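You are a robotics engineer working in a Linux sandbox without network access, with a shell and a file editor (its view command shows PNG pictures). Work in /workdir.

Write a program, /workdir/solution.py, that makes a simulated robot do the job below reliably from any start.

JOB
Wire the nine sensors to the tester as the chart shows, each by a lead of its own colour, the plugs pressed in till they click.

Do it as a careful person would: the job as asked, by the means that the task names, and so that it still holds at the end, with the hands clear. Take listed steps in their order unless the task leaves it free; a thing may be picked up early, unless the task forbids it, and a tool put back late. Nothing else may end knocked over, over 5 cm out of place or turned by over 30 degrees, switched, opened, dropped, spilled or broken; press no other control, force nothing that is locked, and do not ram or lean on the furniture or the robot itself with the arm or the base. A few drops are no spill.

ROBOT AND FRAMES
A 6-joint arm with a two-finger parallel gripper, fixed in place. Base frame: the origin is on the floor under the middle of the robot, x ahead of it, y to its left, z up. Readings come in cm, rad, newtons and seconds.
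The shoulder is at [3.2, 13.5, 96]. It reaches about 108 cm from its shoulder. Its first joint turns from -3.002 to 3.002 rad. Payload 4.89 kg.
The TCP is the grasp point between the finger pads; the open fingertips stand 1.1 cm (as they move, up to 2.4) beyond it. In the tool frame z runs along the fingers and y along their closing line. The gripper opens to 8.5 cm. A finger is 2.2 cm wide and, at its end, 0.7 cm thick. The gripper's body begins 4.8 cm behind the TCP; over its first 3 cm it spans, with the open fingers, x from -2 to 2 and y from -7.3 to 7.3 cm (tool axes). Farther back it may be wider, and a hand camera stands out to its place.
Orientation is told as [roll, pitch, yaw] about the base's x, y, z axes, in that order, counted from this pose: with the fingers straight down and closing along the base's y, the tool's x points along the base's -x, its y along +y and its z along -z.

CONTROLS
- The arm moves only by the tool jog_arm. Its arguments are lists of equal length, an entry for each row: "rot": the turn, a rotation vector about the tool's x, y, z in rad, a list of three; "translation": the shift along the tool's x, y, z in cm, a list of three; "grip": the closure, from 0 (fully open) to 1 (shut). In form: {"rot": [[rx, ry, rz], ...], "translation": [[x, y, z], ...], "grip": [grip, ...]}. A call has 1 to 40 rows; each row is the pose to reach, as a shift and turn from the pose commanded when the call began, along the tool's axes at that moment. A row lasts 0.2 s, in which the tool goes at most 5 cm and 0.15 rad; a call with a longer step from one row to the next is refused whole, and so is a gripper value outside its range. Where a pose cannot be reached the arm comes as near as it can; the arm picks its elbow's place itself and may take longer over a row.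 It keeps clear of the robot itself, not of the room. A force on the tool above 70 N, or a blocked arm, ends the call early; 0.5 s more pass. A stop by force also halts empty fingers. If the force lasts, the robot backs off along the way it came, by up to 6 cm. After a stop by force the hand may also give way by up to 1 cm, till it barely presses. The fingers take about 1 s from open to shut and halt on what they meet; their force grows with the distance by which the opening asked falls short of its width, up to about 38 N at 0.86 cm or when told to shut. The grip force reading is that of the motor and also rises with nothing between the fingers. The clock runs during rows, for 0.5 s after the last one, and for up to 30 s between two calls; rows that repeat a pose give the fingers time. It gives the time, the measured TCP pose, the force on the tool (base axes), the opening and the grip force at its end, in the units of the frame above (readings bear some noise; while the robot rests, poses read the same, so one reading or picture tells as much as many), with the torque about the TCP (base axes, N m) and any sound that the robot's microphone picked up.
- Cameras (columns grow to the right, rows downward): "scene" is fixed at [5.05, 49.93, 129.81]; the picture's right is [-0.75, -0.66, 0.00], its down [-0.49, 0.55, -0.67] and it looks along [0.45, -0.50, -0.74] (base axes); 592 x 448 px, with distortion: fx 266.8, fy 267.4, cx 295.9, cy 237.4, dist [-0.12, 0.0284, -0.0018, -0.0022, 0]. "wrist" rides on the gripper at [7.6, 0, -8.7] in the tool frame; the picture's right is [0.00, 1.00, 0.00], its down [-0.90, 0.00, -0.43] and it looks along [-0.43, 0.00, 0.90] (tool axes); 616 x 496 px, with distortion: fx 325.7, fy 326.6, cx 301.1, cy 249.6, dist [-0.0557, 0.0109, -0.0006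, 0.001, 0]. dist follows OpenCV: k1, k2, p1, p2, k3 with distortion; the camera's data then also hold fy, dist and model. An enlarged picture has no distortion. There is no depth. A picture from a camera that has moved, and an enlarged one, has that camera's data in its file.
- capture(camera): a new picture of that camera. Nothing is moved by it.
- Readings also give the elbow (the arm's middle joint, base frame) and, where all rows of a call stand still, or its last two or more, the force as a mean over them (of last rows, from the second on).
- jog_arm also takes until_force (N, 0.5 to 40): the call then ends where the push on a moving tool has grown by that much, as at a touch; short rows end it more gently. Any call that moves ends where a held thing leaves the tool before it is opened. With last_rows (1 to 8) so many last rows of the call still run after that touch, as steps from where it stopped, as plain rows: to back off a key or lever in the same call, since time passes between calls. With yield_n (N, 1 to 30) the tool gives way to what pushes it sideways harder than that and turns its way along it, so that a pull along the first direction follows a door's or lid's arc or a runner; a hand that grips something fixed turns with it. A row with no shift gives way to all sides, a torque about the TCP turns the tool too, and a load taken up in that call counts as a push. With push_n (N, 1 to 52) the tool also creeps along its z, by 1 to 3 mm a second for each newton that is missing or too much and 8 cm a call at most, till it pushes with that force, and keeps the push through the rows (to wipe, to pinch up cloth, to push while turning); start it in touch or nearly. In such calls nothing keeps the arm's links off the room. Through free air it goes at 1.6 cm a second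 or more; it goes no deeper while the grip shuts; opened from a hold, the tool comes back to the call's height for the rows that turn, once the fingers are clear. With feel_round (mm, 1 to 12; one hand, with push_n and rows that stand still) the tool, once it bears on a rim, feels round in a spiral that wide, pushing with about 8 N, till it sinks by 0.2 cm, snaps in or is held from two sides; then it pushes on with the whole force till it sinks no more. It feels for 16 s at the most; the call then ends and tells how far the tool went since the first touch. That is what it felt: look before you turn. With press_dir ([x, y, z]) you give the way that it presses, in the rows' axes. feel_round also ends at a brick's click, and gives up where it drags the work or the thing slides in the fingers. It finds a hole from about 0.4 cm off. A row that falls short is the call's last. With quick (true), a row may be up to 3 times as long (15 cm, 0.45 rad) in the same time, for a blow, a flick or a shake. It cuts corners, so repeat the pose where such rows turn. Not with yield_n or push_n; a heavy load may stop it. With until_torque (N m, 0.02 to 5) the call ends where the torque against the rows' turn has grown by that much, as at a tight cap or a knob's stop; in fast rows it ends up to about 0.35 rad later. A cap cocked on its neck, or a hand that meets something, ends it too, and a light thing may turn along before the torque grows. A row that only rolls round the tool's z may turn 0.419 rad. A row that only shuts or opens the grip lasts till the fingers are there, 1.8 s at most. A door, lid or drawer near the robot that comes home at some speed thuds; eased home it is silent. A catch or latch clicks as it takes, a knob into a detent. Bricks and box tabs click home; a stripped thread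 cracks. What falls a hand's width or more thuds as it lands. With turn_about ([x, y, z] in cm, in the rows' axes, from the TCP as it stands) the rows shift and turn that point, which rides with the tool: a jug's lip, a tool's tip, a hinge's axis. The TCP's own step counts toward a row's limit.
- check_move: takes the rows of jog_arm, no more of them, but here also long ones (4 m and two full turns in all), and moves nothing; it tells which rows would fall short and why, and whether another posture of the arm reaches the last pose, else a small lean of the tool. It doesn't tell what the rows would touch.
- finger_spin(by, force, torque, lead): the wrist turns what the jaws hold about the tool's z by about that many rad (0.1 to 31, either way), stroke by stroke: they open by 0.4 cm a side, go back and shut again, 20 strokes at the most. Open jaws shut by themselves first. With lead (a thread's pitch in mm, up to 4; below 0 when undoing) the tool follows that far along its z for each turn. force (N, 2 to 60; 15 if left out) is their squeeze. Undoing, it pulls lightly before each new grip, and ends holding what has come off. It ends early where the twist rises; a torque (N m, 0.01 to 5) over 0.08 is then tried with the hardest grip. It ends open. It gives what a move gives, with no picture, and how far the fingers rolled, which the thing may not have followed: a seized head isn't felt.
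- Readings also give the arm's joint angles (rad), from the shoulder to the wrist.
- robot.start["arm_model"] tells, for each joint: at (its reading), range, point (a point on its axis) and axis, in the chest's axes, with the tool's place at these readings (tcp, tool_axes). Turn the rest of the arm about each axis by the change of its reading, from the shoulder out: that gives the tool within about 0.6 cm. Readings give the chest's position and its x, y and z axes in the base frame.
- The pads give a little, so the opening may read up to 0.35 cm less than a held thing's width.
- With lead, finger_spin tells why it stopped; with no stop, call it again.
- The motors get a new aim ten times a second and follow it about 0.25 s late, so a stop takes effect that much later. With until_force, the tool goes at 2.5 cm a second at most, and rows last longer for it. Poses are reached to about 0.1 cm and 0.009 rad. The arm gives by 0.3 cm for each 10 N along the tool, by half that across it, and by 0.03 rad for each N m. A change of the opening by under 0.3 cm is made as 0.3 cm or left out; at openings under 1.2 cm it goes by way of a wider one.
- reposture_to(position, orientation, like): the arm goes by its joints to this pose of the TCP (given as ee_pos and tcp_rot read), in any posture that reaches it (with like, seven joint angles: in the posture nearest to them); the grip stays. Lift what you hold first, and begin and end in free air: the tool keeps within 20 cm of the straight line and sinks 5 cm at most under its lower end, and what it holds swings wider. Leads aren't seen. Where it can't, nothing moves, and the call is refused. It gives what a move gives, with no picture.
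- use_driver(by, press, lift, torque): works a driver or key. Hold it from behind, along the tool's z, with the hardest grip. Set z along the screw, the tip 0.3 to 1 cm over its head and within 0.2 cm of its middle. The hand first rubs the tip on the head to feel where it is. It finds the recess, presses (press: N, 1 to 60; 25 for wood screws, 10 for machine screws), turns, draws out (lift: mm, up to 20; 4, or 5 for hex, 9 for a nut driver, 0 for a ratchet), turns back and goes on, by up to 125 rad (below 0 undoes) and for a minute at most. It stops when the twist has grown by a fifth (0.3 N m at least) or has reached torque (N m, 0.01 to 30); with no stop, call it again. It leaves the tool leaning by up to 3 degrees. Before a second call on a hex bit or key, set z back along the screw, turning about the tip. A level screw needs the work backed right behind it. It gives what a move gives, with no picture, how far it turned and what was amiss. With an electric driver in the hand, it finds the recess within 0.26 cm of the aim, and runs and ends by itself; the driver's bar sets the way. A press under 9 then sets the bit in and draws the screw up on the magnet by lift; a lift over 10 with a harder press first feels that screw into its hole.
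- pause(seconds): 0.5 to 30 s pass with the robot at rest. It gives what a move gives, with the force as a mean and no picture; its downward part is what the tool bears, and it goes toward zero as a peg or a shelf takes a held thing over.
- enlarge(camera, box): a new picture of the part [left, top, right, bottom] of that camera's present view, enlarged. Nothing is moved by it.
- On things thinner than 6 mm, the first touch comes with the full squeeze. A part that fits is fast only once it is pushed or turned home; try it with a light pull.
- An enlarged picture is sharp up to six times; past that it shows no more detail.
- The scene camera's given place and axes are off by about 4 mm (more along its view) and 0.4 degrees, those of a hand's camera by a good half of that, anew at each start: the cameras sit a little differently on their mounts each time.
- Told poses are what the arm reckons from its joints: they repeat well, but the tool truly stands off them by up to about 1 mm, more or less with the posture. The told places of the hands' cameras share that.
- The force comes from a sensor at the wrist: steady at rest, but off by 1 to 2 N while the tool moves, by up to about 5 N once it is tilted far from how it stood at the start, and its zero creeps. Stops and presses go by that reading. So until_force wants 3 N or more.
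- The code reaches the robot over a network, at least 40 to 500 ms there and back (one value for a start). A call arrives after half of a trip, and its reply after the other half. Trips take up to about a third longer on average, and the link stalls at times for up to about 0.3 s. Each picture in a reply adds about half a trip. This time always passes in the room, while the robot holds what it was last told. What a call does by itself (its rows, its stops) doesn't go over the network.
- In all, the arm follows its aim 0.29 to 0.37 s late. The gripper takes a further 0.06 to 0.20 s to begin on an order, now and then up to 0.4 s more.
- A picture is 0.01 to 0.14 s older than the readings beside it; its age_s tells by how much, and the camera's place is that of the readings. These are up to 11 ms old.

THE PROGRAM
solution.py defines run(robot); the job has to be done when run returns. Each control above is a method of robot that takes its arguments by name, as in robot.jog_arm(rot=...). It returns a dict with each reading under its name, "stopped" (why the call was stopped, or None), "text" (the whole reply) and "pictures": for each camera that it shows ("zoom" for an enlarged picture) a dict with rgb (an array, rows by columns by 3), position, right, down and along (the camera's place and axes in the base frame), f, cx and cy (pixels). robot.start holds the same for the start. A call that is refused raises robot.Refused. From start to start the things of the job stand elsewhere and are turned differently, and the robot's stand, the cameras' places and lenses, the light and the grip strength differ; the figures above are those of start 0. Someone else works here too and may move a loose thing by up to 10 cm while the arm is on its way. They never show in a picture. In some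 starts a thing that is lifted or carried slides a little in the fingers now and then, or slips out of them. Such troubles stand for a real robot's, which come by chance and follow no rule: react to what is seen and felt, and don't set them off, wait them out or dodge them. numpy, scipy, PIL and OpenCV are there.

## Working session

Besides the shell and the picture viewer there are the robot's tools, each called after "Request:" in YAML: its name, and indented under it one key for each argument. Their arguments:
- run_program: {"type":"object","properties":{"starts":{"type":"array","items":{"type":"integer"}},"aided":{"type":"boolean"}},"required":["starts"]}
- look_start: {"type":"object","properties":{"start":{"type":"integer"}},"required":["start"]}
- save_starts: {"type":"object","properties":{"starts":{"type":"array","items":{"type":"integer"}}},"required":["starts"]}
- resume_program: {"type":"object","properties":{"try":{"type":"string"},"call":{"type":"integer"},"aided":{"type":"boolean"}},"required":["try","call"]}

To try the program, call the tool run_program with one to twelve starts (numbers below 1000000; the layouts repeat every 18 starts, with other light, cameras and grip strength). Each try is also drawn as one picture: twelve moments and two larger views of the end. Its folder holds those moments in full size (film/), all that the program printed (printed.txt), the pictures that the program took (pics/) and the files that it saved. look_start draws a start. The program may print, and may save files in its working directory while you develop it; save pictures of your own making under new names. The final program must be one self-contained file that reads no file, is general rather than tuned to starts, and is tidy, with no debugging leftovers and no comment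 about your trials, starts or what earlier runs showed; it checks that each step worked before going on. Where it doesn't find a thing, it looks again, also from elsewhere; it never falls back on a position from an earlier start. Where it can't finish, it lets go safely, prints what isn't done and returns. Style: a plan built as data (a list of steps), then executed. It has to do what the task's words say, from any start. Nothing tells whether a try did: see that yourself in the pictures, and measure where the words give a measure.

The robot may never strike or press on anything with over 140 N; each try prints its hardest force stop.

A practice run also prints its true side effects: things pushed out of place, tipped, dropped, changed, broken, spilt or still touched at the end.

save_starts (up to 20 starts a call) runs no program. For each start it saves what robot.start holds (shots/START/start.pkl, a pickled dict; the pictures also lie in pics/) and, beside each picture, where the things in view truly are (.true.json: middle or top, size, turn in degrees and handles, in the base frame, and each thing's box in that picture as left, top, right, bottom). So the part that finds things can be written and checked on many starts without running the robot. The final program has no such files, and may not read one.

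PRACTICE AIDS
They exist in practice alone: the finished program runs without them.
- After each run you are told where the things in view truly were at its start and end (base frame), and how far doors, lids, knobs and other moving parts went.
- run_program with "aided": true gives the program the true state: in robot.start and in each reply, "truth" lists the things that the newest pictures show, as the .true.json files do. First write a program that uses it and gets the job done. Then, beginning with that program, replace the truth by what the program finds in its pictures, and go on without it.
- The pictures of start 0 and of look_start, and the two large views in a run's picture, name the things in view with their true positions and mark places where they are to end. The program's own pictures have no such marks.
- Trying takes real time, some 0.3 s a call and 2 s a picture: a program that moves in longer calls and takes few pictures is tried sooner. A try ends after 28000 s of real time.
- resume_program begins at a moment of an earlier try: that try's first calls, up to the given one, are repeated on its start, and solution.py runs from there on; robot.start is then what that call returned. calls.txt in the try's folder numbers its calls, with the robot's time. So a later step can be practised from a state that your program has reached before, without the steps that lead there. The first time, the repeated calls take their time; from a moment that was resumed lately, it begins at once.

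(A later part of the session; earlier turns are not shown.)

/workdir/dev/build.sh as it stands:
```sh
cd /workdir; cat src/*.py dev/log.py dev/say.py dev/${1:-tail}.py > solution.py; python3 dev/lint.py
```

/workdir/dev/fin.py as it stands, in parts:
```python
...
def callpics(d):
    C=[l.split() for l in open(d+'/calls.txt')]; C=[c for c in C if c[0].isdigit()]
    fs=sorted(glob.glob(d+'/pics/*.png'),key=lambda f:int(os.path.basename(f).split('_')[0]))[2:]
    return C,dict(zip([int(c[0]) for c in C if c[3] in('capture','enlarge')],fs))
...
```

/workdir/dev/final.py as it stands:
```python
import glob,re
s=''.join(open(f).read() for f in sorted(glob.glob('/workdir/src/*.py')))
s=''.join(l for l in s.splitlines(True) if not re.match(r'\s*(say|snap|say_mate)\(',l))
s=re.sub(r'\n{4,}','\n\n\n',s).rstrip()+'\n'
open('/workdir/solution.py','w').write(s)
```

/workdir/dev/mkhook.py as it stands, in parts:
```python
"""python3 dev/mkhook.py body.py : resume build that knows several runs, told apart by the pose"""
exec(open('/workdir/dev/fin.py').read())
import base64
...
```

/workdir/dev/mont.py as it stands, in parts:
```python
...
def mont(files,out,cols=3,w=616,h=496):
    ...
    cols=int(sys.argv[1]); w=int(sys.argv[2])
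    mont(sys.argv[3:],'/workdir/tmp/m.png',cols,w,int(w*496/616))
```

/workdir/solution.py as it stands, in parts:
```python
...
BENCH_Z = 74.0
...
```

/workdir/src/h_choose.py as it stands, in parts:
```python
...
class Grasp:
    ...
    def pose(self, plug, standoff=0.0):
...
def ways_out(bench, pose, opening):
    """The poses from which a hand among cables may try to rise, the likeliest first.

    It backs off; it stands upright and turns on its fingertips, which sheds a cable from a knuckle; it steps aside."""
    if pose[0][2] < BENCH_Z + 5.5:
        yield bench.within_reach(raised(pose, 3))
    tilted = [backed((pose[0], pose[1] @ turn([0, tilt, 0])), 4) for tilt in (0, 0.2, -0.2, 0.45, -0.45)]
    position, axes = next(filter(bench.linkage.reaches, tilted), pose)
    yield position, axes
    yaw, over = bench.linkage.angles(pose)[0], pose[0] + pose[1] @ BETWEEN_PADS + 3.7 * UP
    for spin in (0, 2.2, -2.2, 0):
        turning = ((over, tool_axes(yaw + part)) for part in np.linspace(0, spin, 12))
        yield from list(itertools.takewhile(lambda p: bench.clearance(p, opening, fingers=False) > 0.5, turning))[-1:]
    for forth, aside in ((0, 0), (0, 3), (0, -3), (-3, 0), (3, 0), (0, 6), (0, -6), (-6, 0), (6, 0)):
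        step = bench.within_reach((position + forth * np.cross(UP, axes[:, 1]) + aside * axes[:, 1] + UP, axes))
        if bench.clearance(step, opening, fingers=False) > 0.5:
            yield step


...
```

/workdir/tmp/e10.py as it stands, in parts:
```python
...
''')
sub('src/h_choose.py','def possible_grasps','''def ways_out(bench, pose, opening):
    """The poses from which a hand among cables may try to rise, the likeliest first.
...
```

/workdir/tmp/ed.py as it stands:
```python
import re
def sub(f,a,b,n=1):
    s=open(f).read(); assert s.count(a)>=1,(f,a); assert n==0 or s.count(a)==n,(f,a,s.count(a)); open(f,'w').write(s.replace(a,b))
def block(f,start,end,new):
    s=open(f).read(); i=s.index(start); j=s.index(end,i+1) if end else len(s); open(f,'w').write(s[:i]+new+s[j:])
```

Request:
resume_program:
  try: "048_start62"
  call: 260
  aided: true

```text
start 62: the program ran to its end; ended at 878 s after 49 calls; force stops 0; side effects: none; picture: runs/053_start62/film.png
truly, at the start (base frame, cm): red lead middle [54.3, 17.6, 74.3]; red plug middle [54.1, 8.1, 74.7], turned -72.0 degrees; red plug middle [58.1, 8.9, 74.7], turned -27.0 degrees; yellow lead middle [55.9, 29.6, 74.3]; yellow plug middle [53.3, 20.5, 74.7], turned -94.0 degrees; yellow plug middle [57.3, 20.3, 74.7], turned -43.0 degrees; blue lead middle [57.4, -51.4, 74.3]; blue plug middle [53.4, -42.8, 74.7], turned -74.0 degrees; blue plug middle [57.3, -41.9, 74.7], turned -9.0 degrees; red lead middle [74.6, 28.0, 74.3]; red plug middle [73.2, 18.6, 74.7], turned -87.0 degrees; red plug middle [77.2, 18.9, 74.7], turned -51.0 degrees; yellow lead middle [63.5, -23.2, 74.3]; yellow plug middle [59.0, -14.8, 74.7], turned -71.0 degrees; yellow plug middle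 [62.8, -13.7, 74.7], turned -6.0 degrees; blue lead middle [76.3, -48.4, 74.3]
truly, at the end (base frame, cm): red lead middle [73.1, -9.5, 87.5]; red plug middle [70.5, -19.1, 82.0], turned -90.0 degrees; red plug middle [81.0, -3.0, 82.4], turned 57.0 degrees; yellow lead middle [78.0, -0.7, 83.7]; yellow plug middle [70.5, 1.0, 82.0], turned -105.0 degrees; yellow plug middle [81.0, -7.0, 82.4], turned 45.0 degrees; blue lead middle [57.4, -51.4, 74.3]; blue plug middle [53.4, -42.8, 74.7], turned -74.0 degrees; blue plug middle [57.3, -41.9, 74.7], turned -9.0 degrees; red lead middle [75.8, 5.8, 89.9]; red plug middle [70.5, 5.0, 82.1], turned -90.0 degrees; red plug middle [81.0, 1.0, 82.4], turned -126.0 degrees; yellow lead middle [74.4, -16.8, 87.3]; yellow plug middle [70.5, -11.0, 82.0], turned -75.0 degrees; yellow plug middle [81.0, -15.0, 82.4], turned 108.0 degrees; blue lead middle [76.3, -48.4, 74.3]
```

Request:
resume_program:
  try: "048_start65"
  call: 204
  aided: true

```text
start 65: the program ran to its end; ended at 661 s after 49 calls; force stops 0; side effects: none; picture: runs/054_start65/film.png
truly, at the start (base frame, cm): red lead middle [65.0, 24.3, 74.4]; red plug middle [65.9, 14.9, 74.7], turned -153.0 degrees; red plug middle [69.5, 16.6, 74.7], turned -71.0 degrees; yellow lead middle [65.7, 32.6, 74.3]; yellow plug middle [66.9, 23.2, 74.7], turned 114.0 degrees; yellow plug middle [70.7, 24.6, 74.7], turned -24.0 degrees; blue lead middle [67.8, -40.7, 74.5]; blue plug middle [64.5, -31.9, 74.7], turned -98.0 degrees; blue plug middle [68.0, -31.3, 74.7], turned -79.0 degrees; red lead middle [74.0, 32.4, 74.3]; red plug middle [76.0, 23.2, 74.7], turned -67.0 degrees; red plug middle [79.6, 24.9, 74.7],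 turned -31.0 degrees; yellow lead middle [75.0, -11.3, 74.3]; yellow plug middle [69.9, -3.8, 74.7], turned -101.0 degrees; yellow plug middle [73.3, -1.7, 74.7], turned 94.0 degrees; blue lead middle [82.3, -40.9, 74.3]
truly, at the end (base frame, cm): red lead middle [84.6, -0.5, 88.6]; red plug middle [80.5, -9.0, 82.0], turned -104.0 degrees; red plug middle [91.0, 7.0, 82.4], turned -93.0 degrees; yellow lead middle [84.5, -5.1, 87.0]; yellow plug middle [80.5, -13.0, 82.0], turned -105.0 degrees; yellow plug middle [91.0, -1.0, 82.4], turned -176.0 degrees; blue lead middle [67.8, -40.7, 74.5]; blue plug middle [64.5, -31.9, 74.7], turned -98.0 degrees; blue plug middle [68.0, -31.3, 74.7], turned -79.0 degrees; red lead middle [85.5, 14.9, 90.6]; red plug middle [80.5, 15.0, 82.0], turned -89.0 degrees; red plug middle [91.0, 11.0, 82.4], turned -88.0 degrees; yellow lead middle [84.5, 4.9, 83.9]; yellow plug middle [80.5, 11.0, 82.0], turned -76.0 degrees; yellow plug middle [91.0, 3.0, 82.4], turned 8.0 degrees; blue lead middle [82.3, -40.9, 74.3]
```

```bash
cd /workdir; for d in runs/053_* runs/054_*; do cut -c1-170 $d/say.txt | grep -v -E "flat|fits|push|close"; done
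```

```text
   9   780    10   MATE along 21.67 front -1.59 turn 14.11 dip 25.86 roll -1.81
  12   787    17 pick 55.0 0.17 0.6 [-10.73  34.44  -5.93] [-0.8   0.61 -0.  ]
  14   789    21 PRINT Another attempt at 1-B: the plug is not where it was.
  24   812    42   MATE along 16.8 front -3.55 turn 21.64 dip 13.53 roll -3.93
  27   819    51 pick 50.0 0.0 0.57 [-6.73 31.87 -5.95] [-0.71  0.7  -0.  ]
  29   821    56 pick 50.0 0.0 0.01 [-6.73 31.88 -5.94] [-0.71  0.7  -0.  ]
  33   828    69   held (array([-0.39,  0.  ,  2.62]), 49.3) 0.99 0.99
  33   828    69   yaw -125.81 cost 1.31
  37   847   105   held (array([-0.34, -0.03,  2.63]), 48.9) 0.95 0.97
  39   854   116   held (array([-0.36, -0.02,  2.58]), 49.1) 0.99 0.99
  43   863   130   firm [ 0.   -0.01 -0.95] [-4.5 -1.1 25.8]
  47   876   143 done [ 80.59   4.63 100.18] [   1.  -41. -126.] [-0.4  0.4  0.8] [-0.01, -0.1, 0.03] 2.6  
   9   570    10   MATE along 21.24 front -1.48 turn 14.83 dip 29.91 roll -1.72
  12   576    15 pick 55.0 0.2 0.48 [-10.37  34.59  -5.27] [-0.83  0.46 -0.31]
  14   578    19 PRINT Another attempt at 1-B: the plug is not where it was.
  24   599    37   MATE along 17.45 front -3.33 turn 22.26 dip 14.0 roll -3.31
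  27   607    45 pick 50.0 0.0 0.79 [-7.3  32.29 -5.89] [-0.67  0.74  0.01]
  29   610    49 pick 50.0 0.06 0.09 [-7.36 32.35 -5.9 ] [-0.66  0.75 -0.  ]
  33   615    59   held (array([-0.41,  0.01,  2.62]), 49.5) 0.98 0.98
  33   615    59   yaw -88.26 cost 1.96
  37   634    90   held (array([-0.43,  0.03,  2.57]), 49.2) 0.99 0.99
  39   640    99   held (array([-0.42,  0.02,  2.61]), 49.2) 0.99 0.99
  43   649   109   firm [ 0.02  0.07 -0.94] [-2.4  0.2 17.7]
  47   660   120 done [ 87.88  15.75 100.08] [  0. -42. -88.] [ 1.3  1.3 -0.1] [-0.16, 0.14, -0.07] 2.57  
```

```bash
cd /workdir && python3 - <<'E'
import sys; sys.path.insert(0,'tmp')
from ed import *
f='src/h_choose.py'
sub(f,'''    if pose[0][2] < BENCH_Z + 5.5:
''','''    if pose[0][2] < BENCH_Z + 5.5:     # on the bench, backing off would drag a lead along
''')
E
sh dev/build.sh; for k in 4 9 13; do python3 dev/mock.py $k 0.05 2 2>&1 | tail -1 | rev | cut -c1-90 | rev; done
python3 dev/final.py; python3 dev/lint.py -u; cp solution.py bak/final_b.py; mkdir -p bak/r055; cp src/* bak/r055/; wc solution.py; grep -n -E "say|snap\(|truth|open\(" solution.py; awk 'length>120' solution.py | wc -l
```

```text
unused local colours in find_line
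unused local wanted in find_line
unused local view in socket_sightings
unused local x in unpack
unused local sockets in misses
unused local inked in read_chart
unused local sensor in read_chart
unused local pixels in thick_places
unused local across in probe
unused local views in spot_plugs
unused local some in spot_plugs
unused local eye in outline
unused local gripped in fit_plug
unused local body in misses
unused local self in rows
unused local axes in jog
unused local side in hand_spheres
unused local mouths in distance
unused local upright in route
unused local inward in route
unused local level in route
unused local extended in choose_order
unused local target in view_of
unused local distance in view_of
unused local yaw in view_of
unused local pitch in view_of
unused local yaw in measure
unused local pitch in measure
unused local views in check
unused: ['run']
long lines: []
 1927 11669 95121 solution.py
0bash: rev: command not found
bash: rev: command not found
bash: rev: command not found
bash: rev: command not found
bash: rev: command not found
bash: rev: command not found
```

```bash
cd /workdir && sh dev/build.sh; for k in 4 9 13; do python3 dev/mock.py $k 0.05 2 2>&1 | tail -1 | tail -c 90; done; python3 dev/final.py; cmp solution.py bak/final_b.py
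```

```text
/c3 y-94 -1.3 * <640>RISES <642>PRINT All nine sensors are wired.  end ['642', '0', '17']
RG y-101 -1.3 * <522>RISES <524>PRINT All nine sensors are wired.  end ['524', '0', '14']
3 y-11/4 -1.3 * <640>RISES <642>PRINT All nine sensors are wired.  end ['642', '0', '18']
```

Request:
run_program:
  starts: [200,201,202,203,204,205,206,207,208,209,210,211]

```text
start 200: the program ran to its end; ended at 1513 s after 560 calls; force stops 0; side effects: none; picture: runs/055_start200/film.png
truly, at the start (base frame, cm): red lead middle [59.9, 26.1, 74.5]; red plug middle [59.0, 16.2, 74.7], turned 164.0 degrees; red plug middle [62.3, 17.7, 74.7], turned -98.0 degrees; yellow lead middle [50.6, 15.0, 74.3]; yellow plug middle [49.2, 5.7, 74.7], turned -88.0 degrees; yellow plug middle [53.2, 5.9, 74.7], turned -52.0 degrees; blue lead middle [49.7, -37.7, 74.3]; blue plug middle [48.4, -28.3, 74.7], turned -91.0 degrees; blue plug middle [52.4, -28.5, 74.7], turned -26.0 degrees; red lead middle [63.7, 24.9, 75.7]; red plug middle [67.5, 16.3, 74.7], turned -155.0 degrees; red plug middle [68.9, 17.5, 74.9], turned -142.0 degrees; yellow lead middle [51.2, -15.5, 74.3]; yellow plug middle [50.3, -6.1, 74.7], turned -93.0 degrees; yellow plug middle [54.2, -6.6, 74.7], turned -28.0 degrees; blue lead middle [68.1, -46.0, 74.4]
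truly, at the end (base frame, cm): red lead middle [68.1, -9.2, 86.6]; red plug middle [65.5, -19.0, 82.0], turned -88.0 degrees; red plug middle [76.0, -3.0, 82.4], turned 57.0 degrees; yellow lead middle [72.2, -8.9, 84.8]; yellow plug middle [65.5, -11.1, 82.0], turned -105.0 degrees; yellow plug middle [76.0, -15.0, 82.4], turned 31.0 degrees; blue lead middle [68.7, -12.6, 87.1]; blue plug middle [65.5, -3.0, 82.0], turned -75.0 degrees; blue plug middle [76.0, -19.0, 82.4], turned 117.0 degrees; red lead middle [67.7, 1.4, 87.4]; red plug middle [65.5, -7.0, 82.0], turned -89.0 degrees; red plug middle [76.1, 5.0, 82.5], turned 48.0 degrees; yellow lead middle [69.2, -14.8, 84.3]; yellow plug middle [76.0, -11.0, 82.4], turned -132.0 degrees; yellow plug middle [65.5, -23.1, 82.1], turned 74.0 degrees; blue lead middle [70.7, -21.2, 90.4]
Another attempt at 4-A: the fingers did not get hold of the plug.
All nine sensors are wired.

start 201: the program ran to its end; ended at 1568 s after 627 calls; force stops 0; side effects: none; picture: runs/055_start201/film.png
truly, at the start (base frame, cm): red lead middle [61.9, 35.1, 74.3]; red plug middle [60.1, 25.8, 74.7], turned -90.0 degrees; red plug middle [64.1, 25.9, 74.7], turned -54.0 degrees; yellow lead middle [54.6, 31.2, 74.3]; yellow plug middle [50.2, 22.8, 74.7], turned -107.0 degrees; yellow plug middle [54.0, 21.7, 74.7], turned -71.0 degrees; blue lead middle [45.5, -38.5, 74.2]; blue plug middle [49.0, -29.7, 74.7], turned -122.0 degrees; blue plug middle [52.3, -31.9, 74.7], turned -21.0 degrees; red lead middle [68.6, 39.2, 74.3]; red plug middle [67.9, 29.7, 74.7], turned -83.0 degrees; red plug middle [71.9, 30.3, 74.7], turned -47.0 degrees; yellow lead middle [54.3, -12.9, 74.3]; yellow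 plug middle [51.9, -5.0, 74.7], turned -130.0 degrees; yellow plug middle [55.9, -4.5, 74.7], turned -63.0 degrees; blue lead middle [56.6, -28.1, 74.3]
truly, at the end (base frame, cm): red lead middle [69.0, 0.6, 89.3]; red plug middle [65.5, -8.9, 82.1], turned -89.0 degrees; red plug middle [76.0, 7.0, 82.4], turned 57.0 degrees; yellow lead middle [71.3, 1.0, 88.1]; yellow plug middle [65.5, -1.0, 82.1], turned -106.0 degrees; yellow plug middle [76.0, -5.0, 82.5], turned -162.0 degrees; blue lead middle [71.6, -13.5, 84.7]; blue plug middle [76.0, -12.9, 82.6], turned -5.0 degrees; blue plug middle [65.5, -17.0, 82.0], turned 73.0 degrees; red lead middle [70.6, 17.0, 87.8]; red plug middle [65.5, 14.9, 82.0], turned -90.0 degrees; red plug middle [76.0, 11.0, 82.4], turned 39.0 degrees; yellow lead middle [74.6, -9.8, 83.6]; yellow plug middle [65.6, -13.0, 82.1], turned 73.0 degrees; yellow plug middle [76.0, -1.1, 82.5], turned -131.0 degrees; blue lead middle [68.6, -3.2, 86.7]
Not wired: 9-H.

start 202: the program ran to its end; ended at 1330 s after 517 calls; force stops 0; side effects: none; picture: runs/055_start202/film.png
truly, at the start (base frame, cm): red lead middle [69.3, 27.5, 74.3]; red plug middle [65.0, 19.0, 74.7], turned -106.0 degrees; red plug middle [68.9, 18.1, 74.7], turned -70.0 degrees; yellow lead middle [60.3, 36.8, 74.3]; yellow plug middle [58.0, 27.6, 74.7], turned -93.0 degrees; yellow plug middle [62.0, 27.5, 74.7], turned -56.0 degrees; blue lead middle [60.2, -32.4, 74.3]; blue plug middle [59.4, -23.0, 74.7], turned -94.0 degrees; blue plug middle [63.4, -23.5, 74.7], turned -29.0 degrees; red lead middle [79.0, 42.8, 74.3]; red plug middle [77.9, 33.4, 74.7], turned -86.0 degrees; red plug middle [81.9, 33.8, 74.7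], turned -50.0 degrees; yellow lead middle [68.3, -0.4, 74.3]; yellow plug middle [65.8, 8.7, 74.7], turned -84.0 degrees; yellow plug middle [69.8, 8.9, 74.7], turned -19.0 degrees; blue lead middle [79.4, -34.4, 74.3]
truly, at the end (base frame, cm): red lead middle [79.0, 5.4, 86.7]; red plug middle [75.5, -4.0, 82.0], turned -106.0 degrees; red plug middle [86.0, 12.0, 82.4], turned 79.0 degrees; yellow lead middle [79.9, -0.2, 86.4]; yellow plug middle [75.5, -8.0, 82.0], turned -106.0 degrees; yellow plug middle [86.0, 4.0, 82.5], turned -177.0 degrees; blue lead middle [78.4, 2.3, 87.2]; blue plug middle [75.5, 12.0, 82.1], turned -90.0 degrees; blue plug middle [86.0, -4.1, 82.4], turned 108.0 degrees; red lead middle [80.5, 20.1, 89.9]; red plug middle [75.5, 19.9, 82.0], turned -89.0 degrees; red plug middle [86.0, 16.0, 82.4], turned 83.0 degrees; yellow lead middle [79.3, 8.6, 84.7]; yellow plug middle [75.5, 16.0, 82.0], turned -75.0 degrees; yellow plug middle [86.0, 8.0, 82.4], turned 114.0 degrees; blue lead middle [80.5, -12.8, 89.3]
All nine sensors are wired.

start 203: the program ran to its end; ended at 1449 s after 527 calls; force stops 0; side effects: none; picture: runs/055_start203/film.png
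truly, at the start (base frame, cm): red lead middle [18.5, 49.0, 74.3]; red plug middle [25.8, 42.9, 74.7], turned -27.0 degrees; red plug middle [27.6, 46.5, 74.7], turned 5.0 degrees; yellow lead middle [11.2, 60.8, 74.3]; yellow plug middle [18.7, 55.1, 74.7], turned -26.0 degrees; yellow plug middle [20.4, 58.8, 74.7], turned 10.0 degrees; blue lead middle [61.2, 4.9, 74.3]; blue plug middle [57.3, 13.5, 74.7], turned -77.0 degrees; blue plug middle [61.2, 14.4, 74.7], turned 20.0 degrees; red lead middle [20.9, 70.0, 74.3]; red plug middle [27.5, 63.3, 74.7], turned -35.0 degrees; red plug middle [29.7, 66.7, 74.7], turned 2.0 degrees; yellow lead middle [39.6, 30.9, 74.3]; yellow plug middle [32.3, 36.9, 74.7], turned -49.0 degrees; yellow plug middle [35.4, 39.4, 74.7], turned 16.0 degrees; blue lead middle [76.5, 19.5, 74.3]
truly, at the end (base frame, cm): red lead middle [48.3, 49.2, 86.2]; red plug middle [52.7, 40.0, 82.0], turned -61.0 degrees; red plug middle [48.8, 58.7, 82.4], turned 102.0 degrees; yellow lead middle [53.6, 44.2, 86.6]; yellow plug middle [57.3, 50.2, 82.4], turned 17.0 degrees; yellow plug middle [47.0, 45.7, 82.1], turned 151.0 degrees; blue lead middle [58.5, 40.2, 86.8]; blue plug middle [62.9, 44.6, 82.5], turned 49.0 degrees; blue plug middle [58.4, 34.3, 82.0], turned 120.0 degrees; red lead middle [37.9, 61.7, 88.1]; red plug middle [35.7, 56.9, 82.0], turned -45.0 degrees; red plug middle [45.9, 61.6, 82.4], turned 99.0 degrees; yellow lead middle [46.6, 51.4, 85.0]; yellow plug middle [38.6, 54.1, 82.1], turned -28.0 degrees; yellow plug middle [51.6, 55.9, 82.4], turned -171.0 degrees; blue lead middle [50.4, 46.5, 87.4]
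All nine sensors are wired.

start 204: the program ran to its end; ended at 1440 s after 540 calls; force stops 0; side effects: none; picture: runs/055_start204/film.png
truly, at the start (base frame, cm): red lead middle [69.7, 38.4, 74.3]; red plug middle [67.6, 29.2, 74.7], turned -84.0 degrees; red plug middle [71.6, 29.2, 74.7], turned -24.0 degrees; yellow lead middle [57.4, 22.4, 74.3]; yellow plug middle [60.5, 13.5, 74.7], turned -98.0 degrees; yellow plug middle [63.9, 15.5, 74.7], turned -71.0 degrees; blue lead middle [60.0, -37.2, 74.3]; blue plug middle [59.0, -27.8, 74.7], turned -93.0 degrees; blue plug middle [62.9, -28.2, 74.7], turned -28.0 degrees; red lead middle [75.7, 36.3, 74.3]; red plug middle [77.0, 26.9, 74.7], turned 129.0 degrees; red plug middle [80.7, 28.3, 74.7], turned -54.0 degrees; yellow lead middle [65.9, -0.3, 74.3]; yellow plug middle [66.0, 9.1, 74.7], turned -100.0 degrees; yellow plug middle [69.9, 8.2, 74.7], turned -35.0 degrees; blue lead middle [79.3, -41.2, 74.3]
truly, at the end (base frame, cm): red lead middle [79.2, 0.5, 86.9]; red plug middle [75.5, -9.0, 82.0], turned -91.0 degrees; red plug middle [86.0, 7.0, 82.4], turned 72.0 degrees; yellow lead middle [79.9, -6.8, 85.8]; yellow plug middle [86.0, -5.0, 82.4], turned -64.0 degrees; yellow plug middle [75.6, -1.0, 82.1], turned 107.0 degrees; blue lead middle [79.0, -2.3, 86.2]; blue plug middle [75.5, 7.0, 82.0], turned -75.0 degrees; blue plug middle [86.0, -9.0, 82.4], turned 102.0 degrees; red lead middle [80.5, 16.1, 88.7]; red plug middle [75.5, 15.0, 82.0], turned -90.0 degrees; red plug middle [86.0, 11.0, 82.4], turned 76.0 degrees; yellow lead middle [79.2, -4.9, 85.5]; yellow plug middle [86.0, -1.0, 82.4], turned -117.0 degrees; yellow plug middle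 [75.5, -13.0, 82.1], turned 74.0 degrees; blue lead middle [80.4, -10.7, 86.8]
All nine sensors are wired.

start 205: the program ran to its end; ended at 1761 s after 581 calls; force stops 0; side effects: none; picture: runs/055_start205/film.png
truly, at the start (base frame, cm): red lead middle [58.6, 30.0, 74.3]; red plug middle [58.7, 20.6, 74.7], turned -78.0 degrees; red plug middle [62.6, 21.5, 74.7], turned -42.0 degrees; yellow lead middle [69.7, 37.4, 74.3]; yellow plug middle [66.9, 28.4, 74.7], turned -97.0 degrees; yellow plug middle [70.9, 28.0, 74.7], turned -60.0 degrees; blue lead middle [57.1, -21.3, 74.3]; blue plug middle [59.2, -12.1, 74.7], turned -23.0 degrees; blue plug middle [62.8, -13.7, 74.7], turned 9.0 degrees; red lead middle [82.9, 42.7, 74.3]; red plug middle [77.6, 34.6, 74.7], turned 64.0 degrees; red plug middle [81.8, 33.6, 74.7], turned -137.0 degrees; yellow lead middle [63.6, -6.1, 74.3]; yellow plug middle [63.8, 3.4, 74.7], turned -81.0 degrees; yellow plug middle [67.5, 1.8, 74.7], turned -69.0 degrees; blue lead middle [81.6, -35.1, 74.7]
truly, at the end (base frame, cm): red lead middle [78.9, 5.5, 86.7]; red plug middle [75.5, -4.0, 82.0], turned -90.0 degrees; yellow lead middle [79.9, 8.8, 87.2]; yellow plug middle [75.5, 15.9, 82.0], turned -104.0 degrees; yellow plug middle [86.0, 8.0, 82.4], turned 74.0 degrees; blue lead middle [80.3, 1.3, 86.0]; blue plug middle [86.0, -4.0, 82.4], turned 3.0 degrees; blue plug middle [75.5, 11.9, 82.1], turned 75.0 degrees; red lead middle [78.2, 15.5, 86.3]; red plug middle [75.5, 8.0, 82.0], turned -162.0 degrees; red plug middle [86.0, 20.0, 82.4], turned 86.0 degrees; yellow lead middle [80.6, -0.8, 83.3]; yellow plug middle [86.0, 4.0, 82.4], turned -19.0 degrees; yellow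 plug middle [75.5, -8.1, 82.1], turned 73.0 degrees; blue lead middle [77.7, -8.4, 87.5]; blue plug middle [75.5, 0.0, 82.0], turned -91.0 degrees
Another attempt at 9-H: the plug is not where it was.
Another attempt at 6-J: the fingers did not get hold of the plug.
Another attempt at 6-J: the fingers did not get hold of the plug.
Another attempt at 1-B: the plug is not where it was.
All nine sensors are wired.

start 206: the program ran to its end; ended at 1566 s after 540 calls; force stops 0; side effects: none; picture: runs/055_start206/film.png
truly, at the start (base frame, cm): red lead middle [54.3, 17.6, 74.3]; red plug middle [54.1, 8.1, 74.7], turned -72.0 degrees; red plug middle [58.1, 8.9, 74.7], turned -27.0 degrees; yellow lead middle [55.9, 29.6, 74.3]; yellow plug middle [53.3, 20.5, 74.7], turned -94.0 degrees; yellow plug middle [57.3, 20.3, 74.7], turned -43.0 degrees; blue lead middle [57.4, -51.4, 74.3]; blue plug middle [53.4, -42.8, 74.7], turned -74.0 degrees; blue plug middle [57.3, -41.9, 74.7], turned -9.0 degrees; red lead middle [74.6, 28.0, 74.3]; red plug middle [73.2, 18.6, 74.7], turned -87.0 degrees; red plug middle [77.2, 18.9, 74.7], turned -51.0 degrees; yellow lead middle [63.5, -23.2, 74.3]; yellow plug middle [59.0, -14.8, 74.7], turned -71.0 degrees; yellow plug middle [62.8, -13.7, 74.7], turned -6.0 degrees; blue lead middle [76.3, -48.4, 74.3]
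truly, at the end (base frame, cm): red lead middle [73.1, -9.1, 86.7]; red plug middle [70.5, -19.0, 82.1], turned -90.0 degrees; red plug middle [81.0, -3.0, 82.4], turned 57.0 degrees; yellow lead middle [75.2, -5.1, 86.6]; yellow plug middle [81.0, -7.0, 82.4], turned -179.0 degrees; yellow plug middle [70.5, 1.0, 82.0], turned 105.0 degrees; blue lead middle [74.1, -12.4, 87.2]; blue plug middle [70.5, -3.0, 82.0], turned -73.0 degrees; blue plug middle [81.0, -19.0, 82.4], turned 101.0 degrees; red lead middle [74.7, 1.3, 86.6]; red plug middle [81.0, 1.0, 82.4], turned 175.0 degrees; red plug middle [70.5, 5.0, 82.0], turned 105.0 degrees; yellow lead middle [74.9, -17.1, 85.0]; yellow plug middle [70.5, -11.0, 82.0], turned -75.0 degrees; yellow plug middle [81.0, -15.0, 82.5], turned 108.0 degrees; blue lead middle [75.8, -28.0, 89.2]
All nine sensors are wired.

start 207: the program ran to its end; ended at 1558 s after 590 calls; force stops 0; side effects: none; picture: runs/055_start207/film.png
truly, at the start (base frame, cm): red lead middle [63.5, 19.4, 74.3]; red plug middle [62.9, 9.8, 74.7], turned 69.0 degrees; red plug middle [66.3, 11.9, 74.7], turned -119.0 degrees; yellow lead middle [60.6, 34.3, 74.3]; yellow plug middle [57.9, 25.2, 74.7], turned -107.0 degrees; yellow plug middle [61.9, 24.9, 74.7], turned 174.0 degrees; blue lead middle [67.7, -29.3, 74.6]; blue plug middle [63.4, -22.2, 74.7], turned -117.0 degrees; blue plug middle [67.2, -21.0, 74.7], turned -31.0 degrees; red lead middle [78.0, 34.4, 74.3]; red plug middle [78.0, 25.0, 74.7], turned -79.0 degrees; red plug middle [81.9, 25.8, 74.7], turned -43.0 degrees; yellow lead middle [66.4, -18.3, 75.0]; yellow plug middle [62.5, -14.3, 74.7], turned 179.0 degrees; yellow plug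 middle [66.4, -13.6, 74.7], turned -145.0 degrees; blue lead middle [76.8, -44.1, 74.3]
truly, at the end (base frame, cm): red lead middle [84.0, -7.5, 85.5]; red plug middle [75.6, -14.0, 82.1], turned -104.0 degrees; red plug middle [86.0, 1.9, 82.5], turned 163.0 degrees; yellow lead middle [79.1, -10.3, 85.4]; yellow plug middle [75.5, -18.0, 82.0], turned -106.0 degrees; yellow plug middle [85.9, -6.0, 82.5], turned -176.0 degrees; blue lead middle [77.7, -7.7, 86.5]; blue plug middle [75.5, 2.0, 82.0], turned -89.0 degrees; blue plug middle [86.0, -14.0, 82.5], turned 101.0 degrees; red lead middle [80.1, 6.4, 85.7]; red plug middle [86.0, 6.0, 82.5], turned 174.0 degrees; red plug middle [75.5, 10.0, 82.1], turned 105.0 degrees; yellow lead middle [81.8, 3.7, 83.8]; yellow plug middle [75.5, 6.0, 82.0], turned -150.0 degrees; yellow plug middle [86.0, -2.0, 82.4], turned -66.0 degrees; blue lead middle [79.6, -18.0, 90.2]
All nine sensors are wired.

start 208: the program ran to its end; ended at 2741 s after 1129 calls; force stops 0; side effects: none; picture: runs/055_start208/film.png
truly, at the start (base frame, cm): red lead middle [60.9, 19.4, 74.3]; red plug middle [61.0, 9.9, 74.7], turned -79.0 degrees; red plug middle [64.9, 10.8, 74.7], turned -42.0 degrees; yellow lead middle [54.6, 22.1, 74.3]; yellow plug middle [53.3, 12.7, 74.7], turned -87.0 degrees; yellow plug middle [57.3, 13.0, 74.7], turned -51.0 degrees; blue lead middle [57.9, -30.3, 74.5]; blue plug middle [59.2, -20.8, 74.7], turned 141.0 degrees; blue plug middle [62.8, -22.5, 74.7], turned -27.0 degrees; red lead middle [75.7, 29.5, 74.3]; red plug middle [69.9, 22.0, 74.7], turned -117.0 degrees; red plug middle [73.5, 20.3, 74.7], turned -81.0 degrees; yellow lead middle [56.6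, -19.4, 74.5]; yellow plug middle [55.8, -13.9, 74.7], turned 60.0 degrees; yellow plug middle [59.8, -13.7, 74.7], turned -22.0 degrees; blue lead middle [74.1, -41.6, 74.3]
truly, at the end (base frame, cm): red lead middle [74.3, -7.3, 87.4]; red plug middle [70.6, -14.0, 82.2], turned -94.0 degrees; red plug middle [81.0, 2.0, 82.4], turned 56.0 degrees; yellow lead middle [74.8, -10.4, 86.6]; yellow plug middle [70.5, -18.0, 82.1], turned -106.0 degrees; yellow plug middle [81.0, -6.0, 82.4], turned 46.0 degrees; blue lead middle [75.9, -6.0, 86.0]; blue plug middle [70.5, 2.0, 82.0], turned -76.0 degrees; blue plug middle [81.0, -14.0, 82.5], turned -66.0 degrees; red lead middle [76.4, 12.5, 86.5]; red plug middle [70.5, 9.9, 82.1], turned -90.0 degrees; red plug middle [81.1, 6.1, 82.5], turned 54.0 degrees; yellow lead middle [72.0, -12.7, 85.9]; yellow plug middle [70.2, -11.7, 87.6], turned 78.0 degrees; yellow plug middle [69.8, -11.8, 78.2], turned -109.0 degrees; blue lead middle [75.5, -18.7, 86.4]
Another attempt at 5-F: the plug has slid in the fingers.
Another attempt at 5-F: the plug is not where it was.
Another attempt at 5-F: the plug is not where it was.
Another attempt at 5-F: the plug sits badly in the fingers.
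Another attempt at 5-F: the plug sits badly in the fingers.
Another attempt at 5-F: the plug sits badly in the fingers.
Another attempt at 5-F: the plug sits badly in the fingers.
Another attempt at 5-F: the plug sits badly in the fingers.
Wiring 5-F: it did not work in several attempts.
Another attempt at 5-F: the plug sits badly in the fingers.
Another attempt at 5-F: the plug is not where it was.
Another attempt at 5-F: the hand is caught.
Wiring 5-F: no lead of that colour can be got at.
Wiring 5-F: no lead of that colour can be got at.
Not wired: 5-F.

start 209: the program ran to its end; ended at 1575 s after 585 calls; force stops 0; side effects: none; picture: runs/055_start209/film.png
truly, at the start (base frame, cm): red lead middle [65.0, 24.3, 74.4]; red plug middle [65.9, 14.9, 74.7], turned -153.0 degrees; red plug middle [69.5, 16.6, 74.7], turned -71.0 degrees; yellow lead middle [65.7, 32.6, 74.3]; yellow plug middle [66.9, 23.2, 74.7], turned 114.0 degrees; yellow plug middle [70.7, 24.6, 74.7], turned -24.0 degrees; blue lead middle [67.8, -40.8, 74.5]; blue plug middle [64.5, -31.9, 74.7], turned -90.0 degrees; blue plug middle [68.0, -31.3, 74.7], turned -79.0 degrees; red lead middle [74.0, 32.4, 74.3]; red plug middle [76.0, 23.2, 74.7], turned -67.0 degrees; red plug middle [79.6, 24.9, 74.7], turned -31.0 degrees; yellow lead middle [75.0, -11.3, 74.3]; yellow plug middle [69.9, -3.8, 74.7], turned -101.0 degrees; yellow plug middle [73.3, -1.7, 74.7], turned 94.0 degrees; blue lead middle [82.3, -40.9, 74.3]
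truly, at the end (base frame, cm): red lead middle [87.3, -1.1, 87.5]; red plug middle [80.5, -9.0, 82.1], turned -104.0 degrees; red plug middle [91.0, 7.0, 82.4], turned -92.0 degrees; yellow lead middle [84.9, -5.3, 84.0]; yellow plug middle [80.5, -13.0, 82.0], turned -106.0 degrees; yellow plug middle [91.0, -1.0, 82.5], turned -178.0 degrees; blue lead middle [84.9, -12.2, 87.2]; blue plug middle [80.5, -17.0, 82.0], turned -90.0 degrees; blue plug middle [91.0, -13.0, 82.4], turned 81.0 degrees; red lead middle [85.4, 15.2, 89.6]; red plug middle [80.5, 15.0, 82.0], turned -91.0 degrees; red plug middle [91.0, 11.0, 82.4], turned 91.0 degrees; yellow lead middle [84.1, 4.1, 84.5]; yellow plug middle [80.5, 11.1, 82.1], turned -75.0 degrees; yellow plug middle [91.0, 3.0, 82.5], turned 65.0 degrees; blue lead middle [83.8, -2.5, 87.4]
Another attempt at 7-C: the plug is not where it was.
All nine sensors are wired.

start 210: the program ran to its end; ended at 1404 s after 535 calls; force stops 0; side effects: none; picture: runs/055_start210/film.png
truly, at the start (base frame, cm): red lead middle [63.8, 18.8, 74.3]; red plug middle [59.1, 10.7, 74.7], turned -109.0 degrees; red plug middle [62.9, 9.4, 74.7], turned -73.0 degrees; yellow lead middle [50.0, 22.9, 74.3]; yellow plug middle [47.5, 13.7, 74.7], turned -94.0 degrees; yellow plug middle [51.5, 13.5, 74.7], turned -58.0 degrees; blue lead middle [59.9, -38.1, 74.3]; blue plug middle [55.9, -29.5, 74.7], turned 104.0 degrees; blue plug middle [59.8, -28.6, 74.7], turned 35.0 degrees; red lead middle [70.7, 21.2, 74.3]; red plug middle [68.1, 12.1, 74.7], turned -95.0 degrees; red plug middle [72.1, 11.8, 74.7], turned -59.0 degrees; yellow lead middle [55.6, -22.0, 74.3]; yellow plug middle [52.7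, -14.1, 74.7], turned -120.0 degrees; yellow plug middle [56.3, -12.5, 74.7], turned -124.0 degrees; blue lead middle [69.4, -56.4, 74.3]
truly, at the end (base frame, cm): red lead middle [68.6, -14.4, 87.7]; red plug middle [65.6, -24.0, 82.1], turned -92.0 degrees; red plug middle [76.0, -8.0, 82.5], turned 56.0 degrees; yellow lead middle [73.9, -5.4, 85.5]; yellow plug middle [65.5, -4.0, 82.0], turned -104.0 degrees; yellow plug middle [76.0, -12.0, 82.4], turned 22.0 degrees; blue lead middle [68.9, -18.2, 87.4]; blue plug middle [65.5, -8.1, 82.1], turned -89.0 degrees; blue plug middle [76.0, -24.0, 82.4], turned 109.0 degrees; red lead middle [70.3, 1.8, 88.6]; red plug middle [65.5, 0.0, 82.0], turned -89.0 degrees; red plug middle [76.0, -4.0, 82.4], turned 24.0 degrees; yellow lead middle [74.3, -23.8, 83.7]; yellow plug middle [76.0, -16.0, 82.4], turned 48.0 degrees; yellow plug middle [65.5, -28.0, 82.0], turned 75.0 degrees; blue lead middle [70.8, -32.8, 89.3]
All nine sensors are wired.

start 211: the program ran to its end; ended at 1597 s after 601 calls; force stops 0; side effects: none; picture: runs/055_start211/film.png
truly, at the start (base frame, cm): red lead middle [65.1, 8.1, 74.3]; red plug middle [59.5, 0.2, 74.7], turned 57.0 degrees; red plug middle [63.4, -0.6, 74.7], turned -132.0 degrees; yellow lead middle [59.9, 21.9, 74.3]; yellow plug middle [62.1, 12.7, 74.7], turned -65.0 degrees; yellow plug middle [65.7, 14.5, 74.7], turned 22.0 degrees; blue lead middle [65.6, -39.9, 74.3]; red lead middle [78.6, 18.2, 74.3]; red plug middle [78.1, 8.8, 74.7], turned -82.0 degrees; red plug middle [82.1, 9.5, 74.7], turned -46.0 degrees; yellow lead middle [66.5, -28.4, 74.3]; yellow plug middle [61.6, -20.3, 74.7], turned -52.0 degrees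; yellow plug middle [65.4, -19.0, 74.7], turned 24.0 degrees; blue lead middle [78.7, -53.7, 74.3]; red lead middle [89.7, 22.7, 74.3]; red plug middle [86.1, 13.9, 74.7], turned -102.0 degrees
truly, at the end (base frame, cm): red lead middle [83.2, -17.6, 84.4]; red plug middle [75.5, -24.0, 82.0], turned -106.0 degrees; red plug middle [86.0, -8.1, 82.5], turned -109.0 degrees; yellow lead middle [80.9, -21.0, 87.5]; yellow plug middle [75.5, -16.0, 82.0], turned -105.0 degrees; yellow plug middle [86.0, -20.0, 82.4], turned -178.0 degrees; blue lead middle [83.2, -14.9, 86.7]; blue plug middle [86.0, -24.0, 82.4], turned 102.0 degrees; blue plug middle [75.5, -8.0, 82.1], turned 0.0 degrees; red lead middle [80.7, -3.5, 85.9]; red plug middle [86.0, -4.0, 82.5], turned 175.0 degrees; red plug middle [75.5, 0.0, 82.0], turned 105.0 degrees; yellow lead middle [79.7, -11.1, 83.7]; yellow plug middle [75.5, -4.0, 82.0], turned -75.0 degrees; yellow plug middle [86.0, -12.0, 82.4], turned 98.0 degrees; blue lead middle [81.4, -33.5, 85.4]
All nine sensors are wired.
```

```bash
cd /workdir; ls runs | tail -13 | tr '\n' ' '; cp -r runs/055_* keep/; ls runs/055_start208 runs/055_start201; ls runs/055_start208/pics | wc -l; cat dev/fin.py; head -5 runs/055_start208/calls.txt | cut -c1-300
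```

```text
054_start65 055_start200 055_start201 055_start202 055_start203 055_start204 055_start205 055_start206 055_start207 055_start208 055_start209 055_start210 055_start211 runs/055_start201:
calls.txt
film
film.png
pics
printed.txt
solution.py

runs/055_start208:
calls.txt
film
film.png
pics
printed.txt
solution.py
612
"""python3 dev/fin.py dir a b : compact call list of a final (log-less) run"""
exec(open('/workdir/dev/env.py').read())
def callpics(d):
    C=[l.split() for l in open(d+'/calls.txt')]; C=[c for c in C if c[0].isdigit()]
    fs=sorted(glob.glob(d+'/pics/*.png'),key=lambda f:int(os.path.basename(f).split('_')[0]))[2:]
    return C,dict(zip([int(c[0]) for c in C if c[3] in('capture','enlarge')],fs))
def cal(d):
    fs=sorted(glob.glob(d+'/pics/*_wrist.png'),key=lambda f:int(os.path.basename(f).split('_')[0]))
    b=white_balance(pic(fs[0])['rgb']); V=[View(pic(f),np.zeros(6),b) for f in fs[1:10]]
    rows,mount=adjust(V,find_rows(V[0])); return rows,mount,b,V
if __name__=='__main__' and sys.argv[0].endswith('fin.py'):
    C,P=callpics(sys.argv[1]); t0=0; out=''
    for c in C:
        n=int(c[0]); t=float(c[1])
        if int(sys.argv[2])<=n<=int(sys.argv[3]):
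            out+=f" [{n}:{os.path.basename(P[n]).split('_')[0]}{os.path.basename(P[n]).split('_')[1][0]}]" if n in P else ' %.0f'%(t-t0)
        t0=t
    print(out)
1 1.7 s jog_arm
2 1.8 s capture
3 4.1 s jog_arm
4 4.2 s capture
5 8.2 s jog_arm
```

```bash
cd /workdir && python3 dev/fin.py runs/055_start201 490 630 | cut -c1-1800; echo; python3 dev/fin.py runs/055_start208 18 330 | cut -c1-2500
```

```text
 3 [491:544z] 2 2 2 [495:548z] 5 4 9 [499:553z] 6 [501:555z] 1 2 3 1 1 1 2 6 6 [511:565w] 2 [513:567w] 2 [515:569w] 2 [517:571w] 2 [519:573w] 2 [521:575w] 2 [523:577w] 2 [525:579w] 3 [527:581w] 2 [529:583w] 2 [531:585w] 2 [533:587w] 23 7 2 3 [538:593z] 8 1 [541:596z] 1 2 2 1 1 1 1 2 2 3 1 2 2 6 2 [557:612w] 2 [559:614w] 3 [561:616w] 3 [563:618w] 2 [565:620w] 2 [567:622w] 2 [569:624w] 2 [571:626w] 3 [573:628w] 2 [575:630w] 2 [577:633w] 2 [579:635w] 22 7 2 3 [584:640z] 7 1 [587:643z] 1 2 3 1 1 1 1 2 2 2 1 2 2 6 2 [603:659w] 2 [605:661w] 2 [607:664w] 2 [609:666w] 2 [611:668w] 2 [613:670w] 2 [615:672w] 2 [617:674w] 2 [619:676w] 2 [621:678w] 2 [623:680w] 2 [625:682w] 16 2

 [18:021w] 29 3 [21:025z] 2 2 2 [25:030z] 8 5 4 5 [30:038z] 7 [32:041z] 1 2 1 1 1 2 6 6 [41:053w] 2 [43:055w] 4 [45:058w] 5 7 2 3 21 9 2 4 [54:070z] 5 [56:073z] 1 2 2 1 1 2 2 6 4 [66:085w] 2 [68:087w] 3 [70:089w] 4 3 [73:093z] 2 2 2 [77:097z] 16 [79:100z] 8 [81:102z] 4 2 2 1 1 1 1 2 2 2 2 1 1 3 1 1 2 [99:122z] 6 1 [102:126z] 1 2 2 1 1 1 2 3 2 2 2 1 1 3 1 1 2 [120:145z] 2 5 1 2 6 5 [127:154w] 2 [129:156w] 4 [131:158w] 3 3 [134:161z] 1 2 6 3 [139:167w] 2 [141:169w] 4 [143:171w] 3 3 [146:174z] 1 2 6 3 [151:180w] 2 [153:182w] 4 [155:184w] 5 7 1 3 21 4 5 [163:194z] 7 [165:196z] 1 2 1 1 1 2 6 4 [174:206w] 2 [176:208w] 3 [178:210w] 5 3 [181:214z] 2 2 2 [185:218z] 5 2 2 2 1 1 2 2 6 1 2 6 4 [199:233w] 2 [201:235w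] 2 [203:237w] 3 [205:239w] 4 [207:241w] 4 3 [210:245z] 2 2 2 [214:249z] 5 2 1 2 1 1 [221:256z] 4 2 6 1 2 6 4 [229:265w] 2 [231:267w] 2 [233:269w] 3 [235:271w] 4 [237:273w] 3 3 [240:277z] 2 2 2 [244:281z] 4 2 1 2 1 [250:287z] 4 2 6 1 2 6 4 [258:296w] 2 [260:298w] 2 [262:300w] 3 [264:302w] 5 [266:304w] 5 7 2 3 10 9 2 5 [275:314z] 6 [277:317z] 1 2 2 1 2 2 6 6 [286:326w] 2 [288:328w] 3 [290:330w] 4 3 [293:333z] 2 2 2 [297:338z] 4 2 1 2 2 1 1 2 6 1 2 6 3 [311:352w] 2 [313:355w] 4 [315:357w] 2 [317:359w] 5 [319:361w] 5 3 [322:364z] 2 2 2 [326:368z] 5 2 2 2
```

View /workdir/runs/055_start208/film.png

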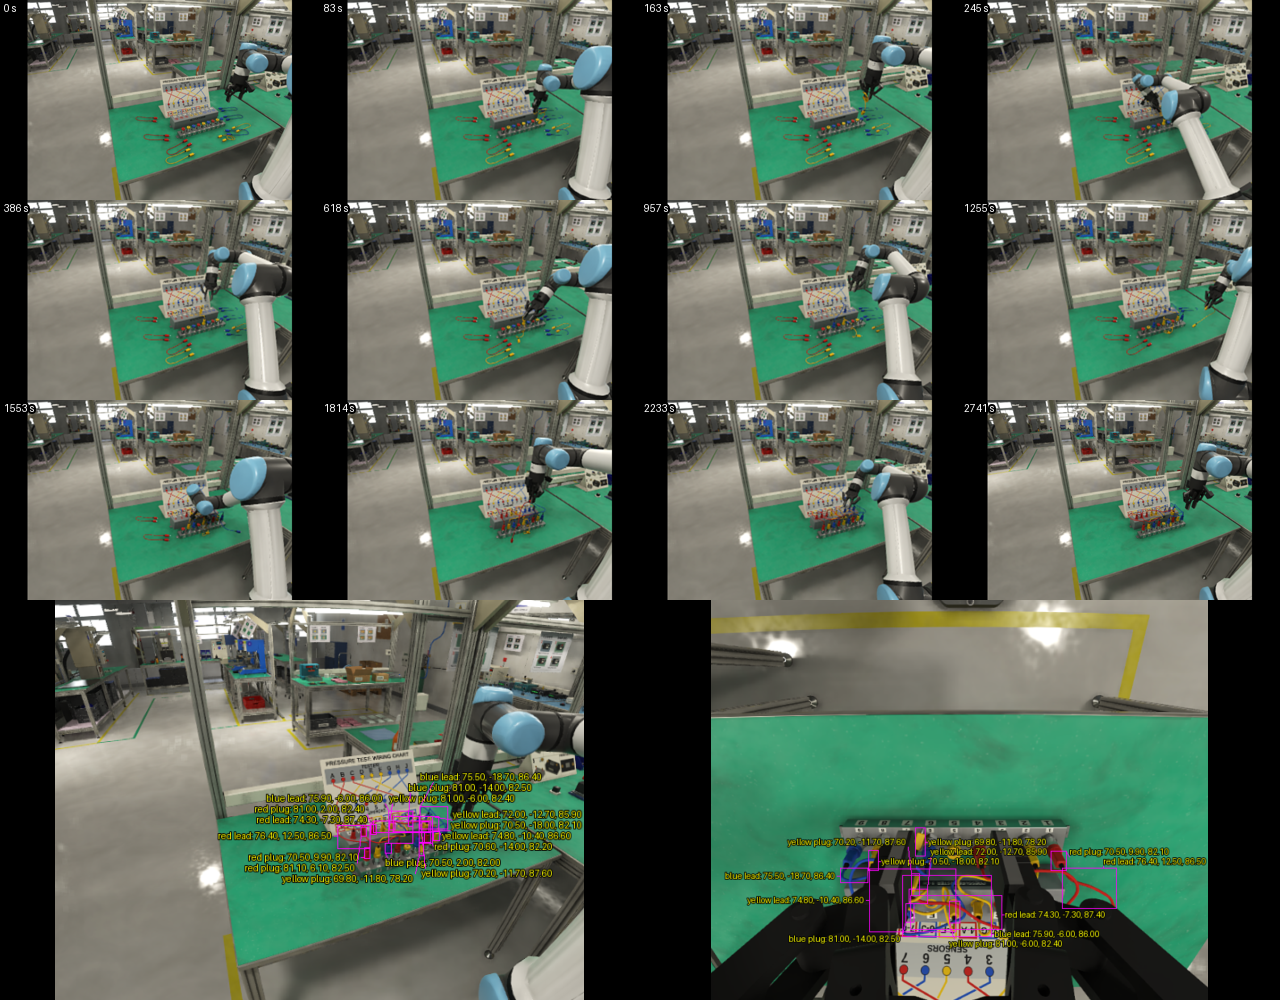

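```bash
cd /workdir && cat > tmp/fp.py <<'E'
"""python3 tmp/fp.py dir cols w n1 n2 ..: montage of pictures by call number of a log-less run"""
import sys
A=sys.argv[1:]; sys.argv=['x']
exec(open('/workdir/dev/fin.py').read())
C,P=callpics(A[0]); ims=[]
for n in A[3:]:
    im=cv2.imread(P[int(n)]); im=cv2.resize(im,(616,496),interpolation=cv2.INTER_AREA); cv2.putText(im,n,(8,30),0,1,(255,0,255),2); ims.append(im)
mont(ims,'/workdir/tmp/m.png',int(A[1]),int(A[2]),int(int(A[2])*.8))
E
python3 tmp/fp.py runs/055_start208 4 480 70 73 77 79 81 99 102 120 127 134 146 155 178 181 185 210
```

```text
(no output)
```

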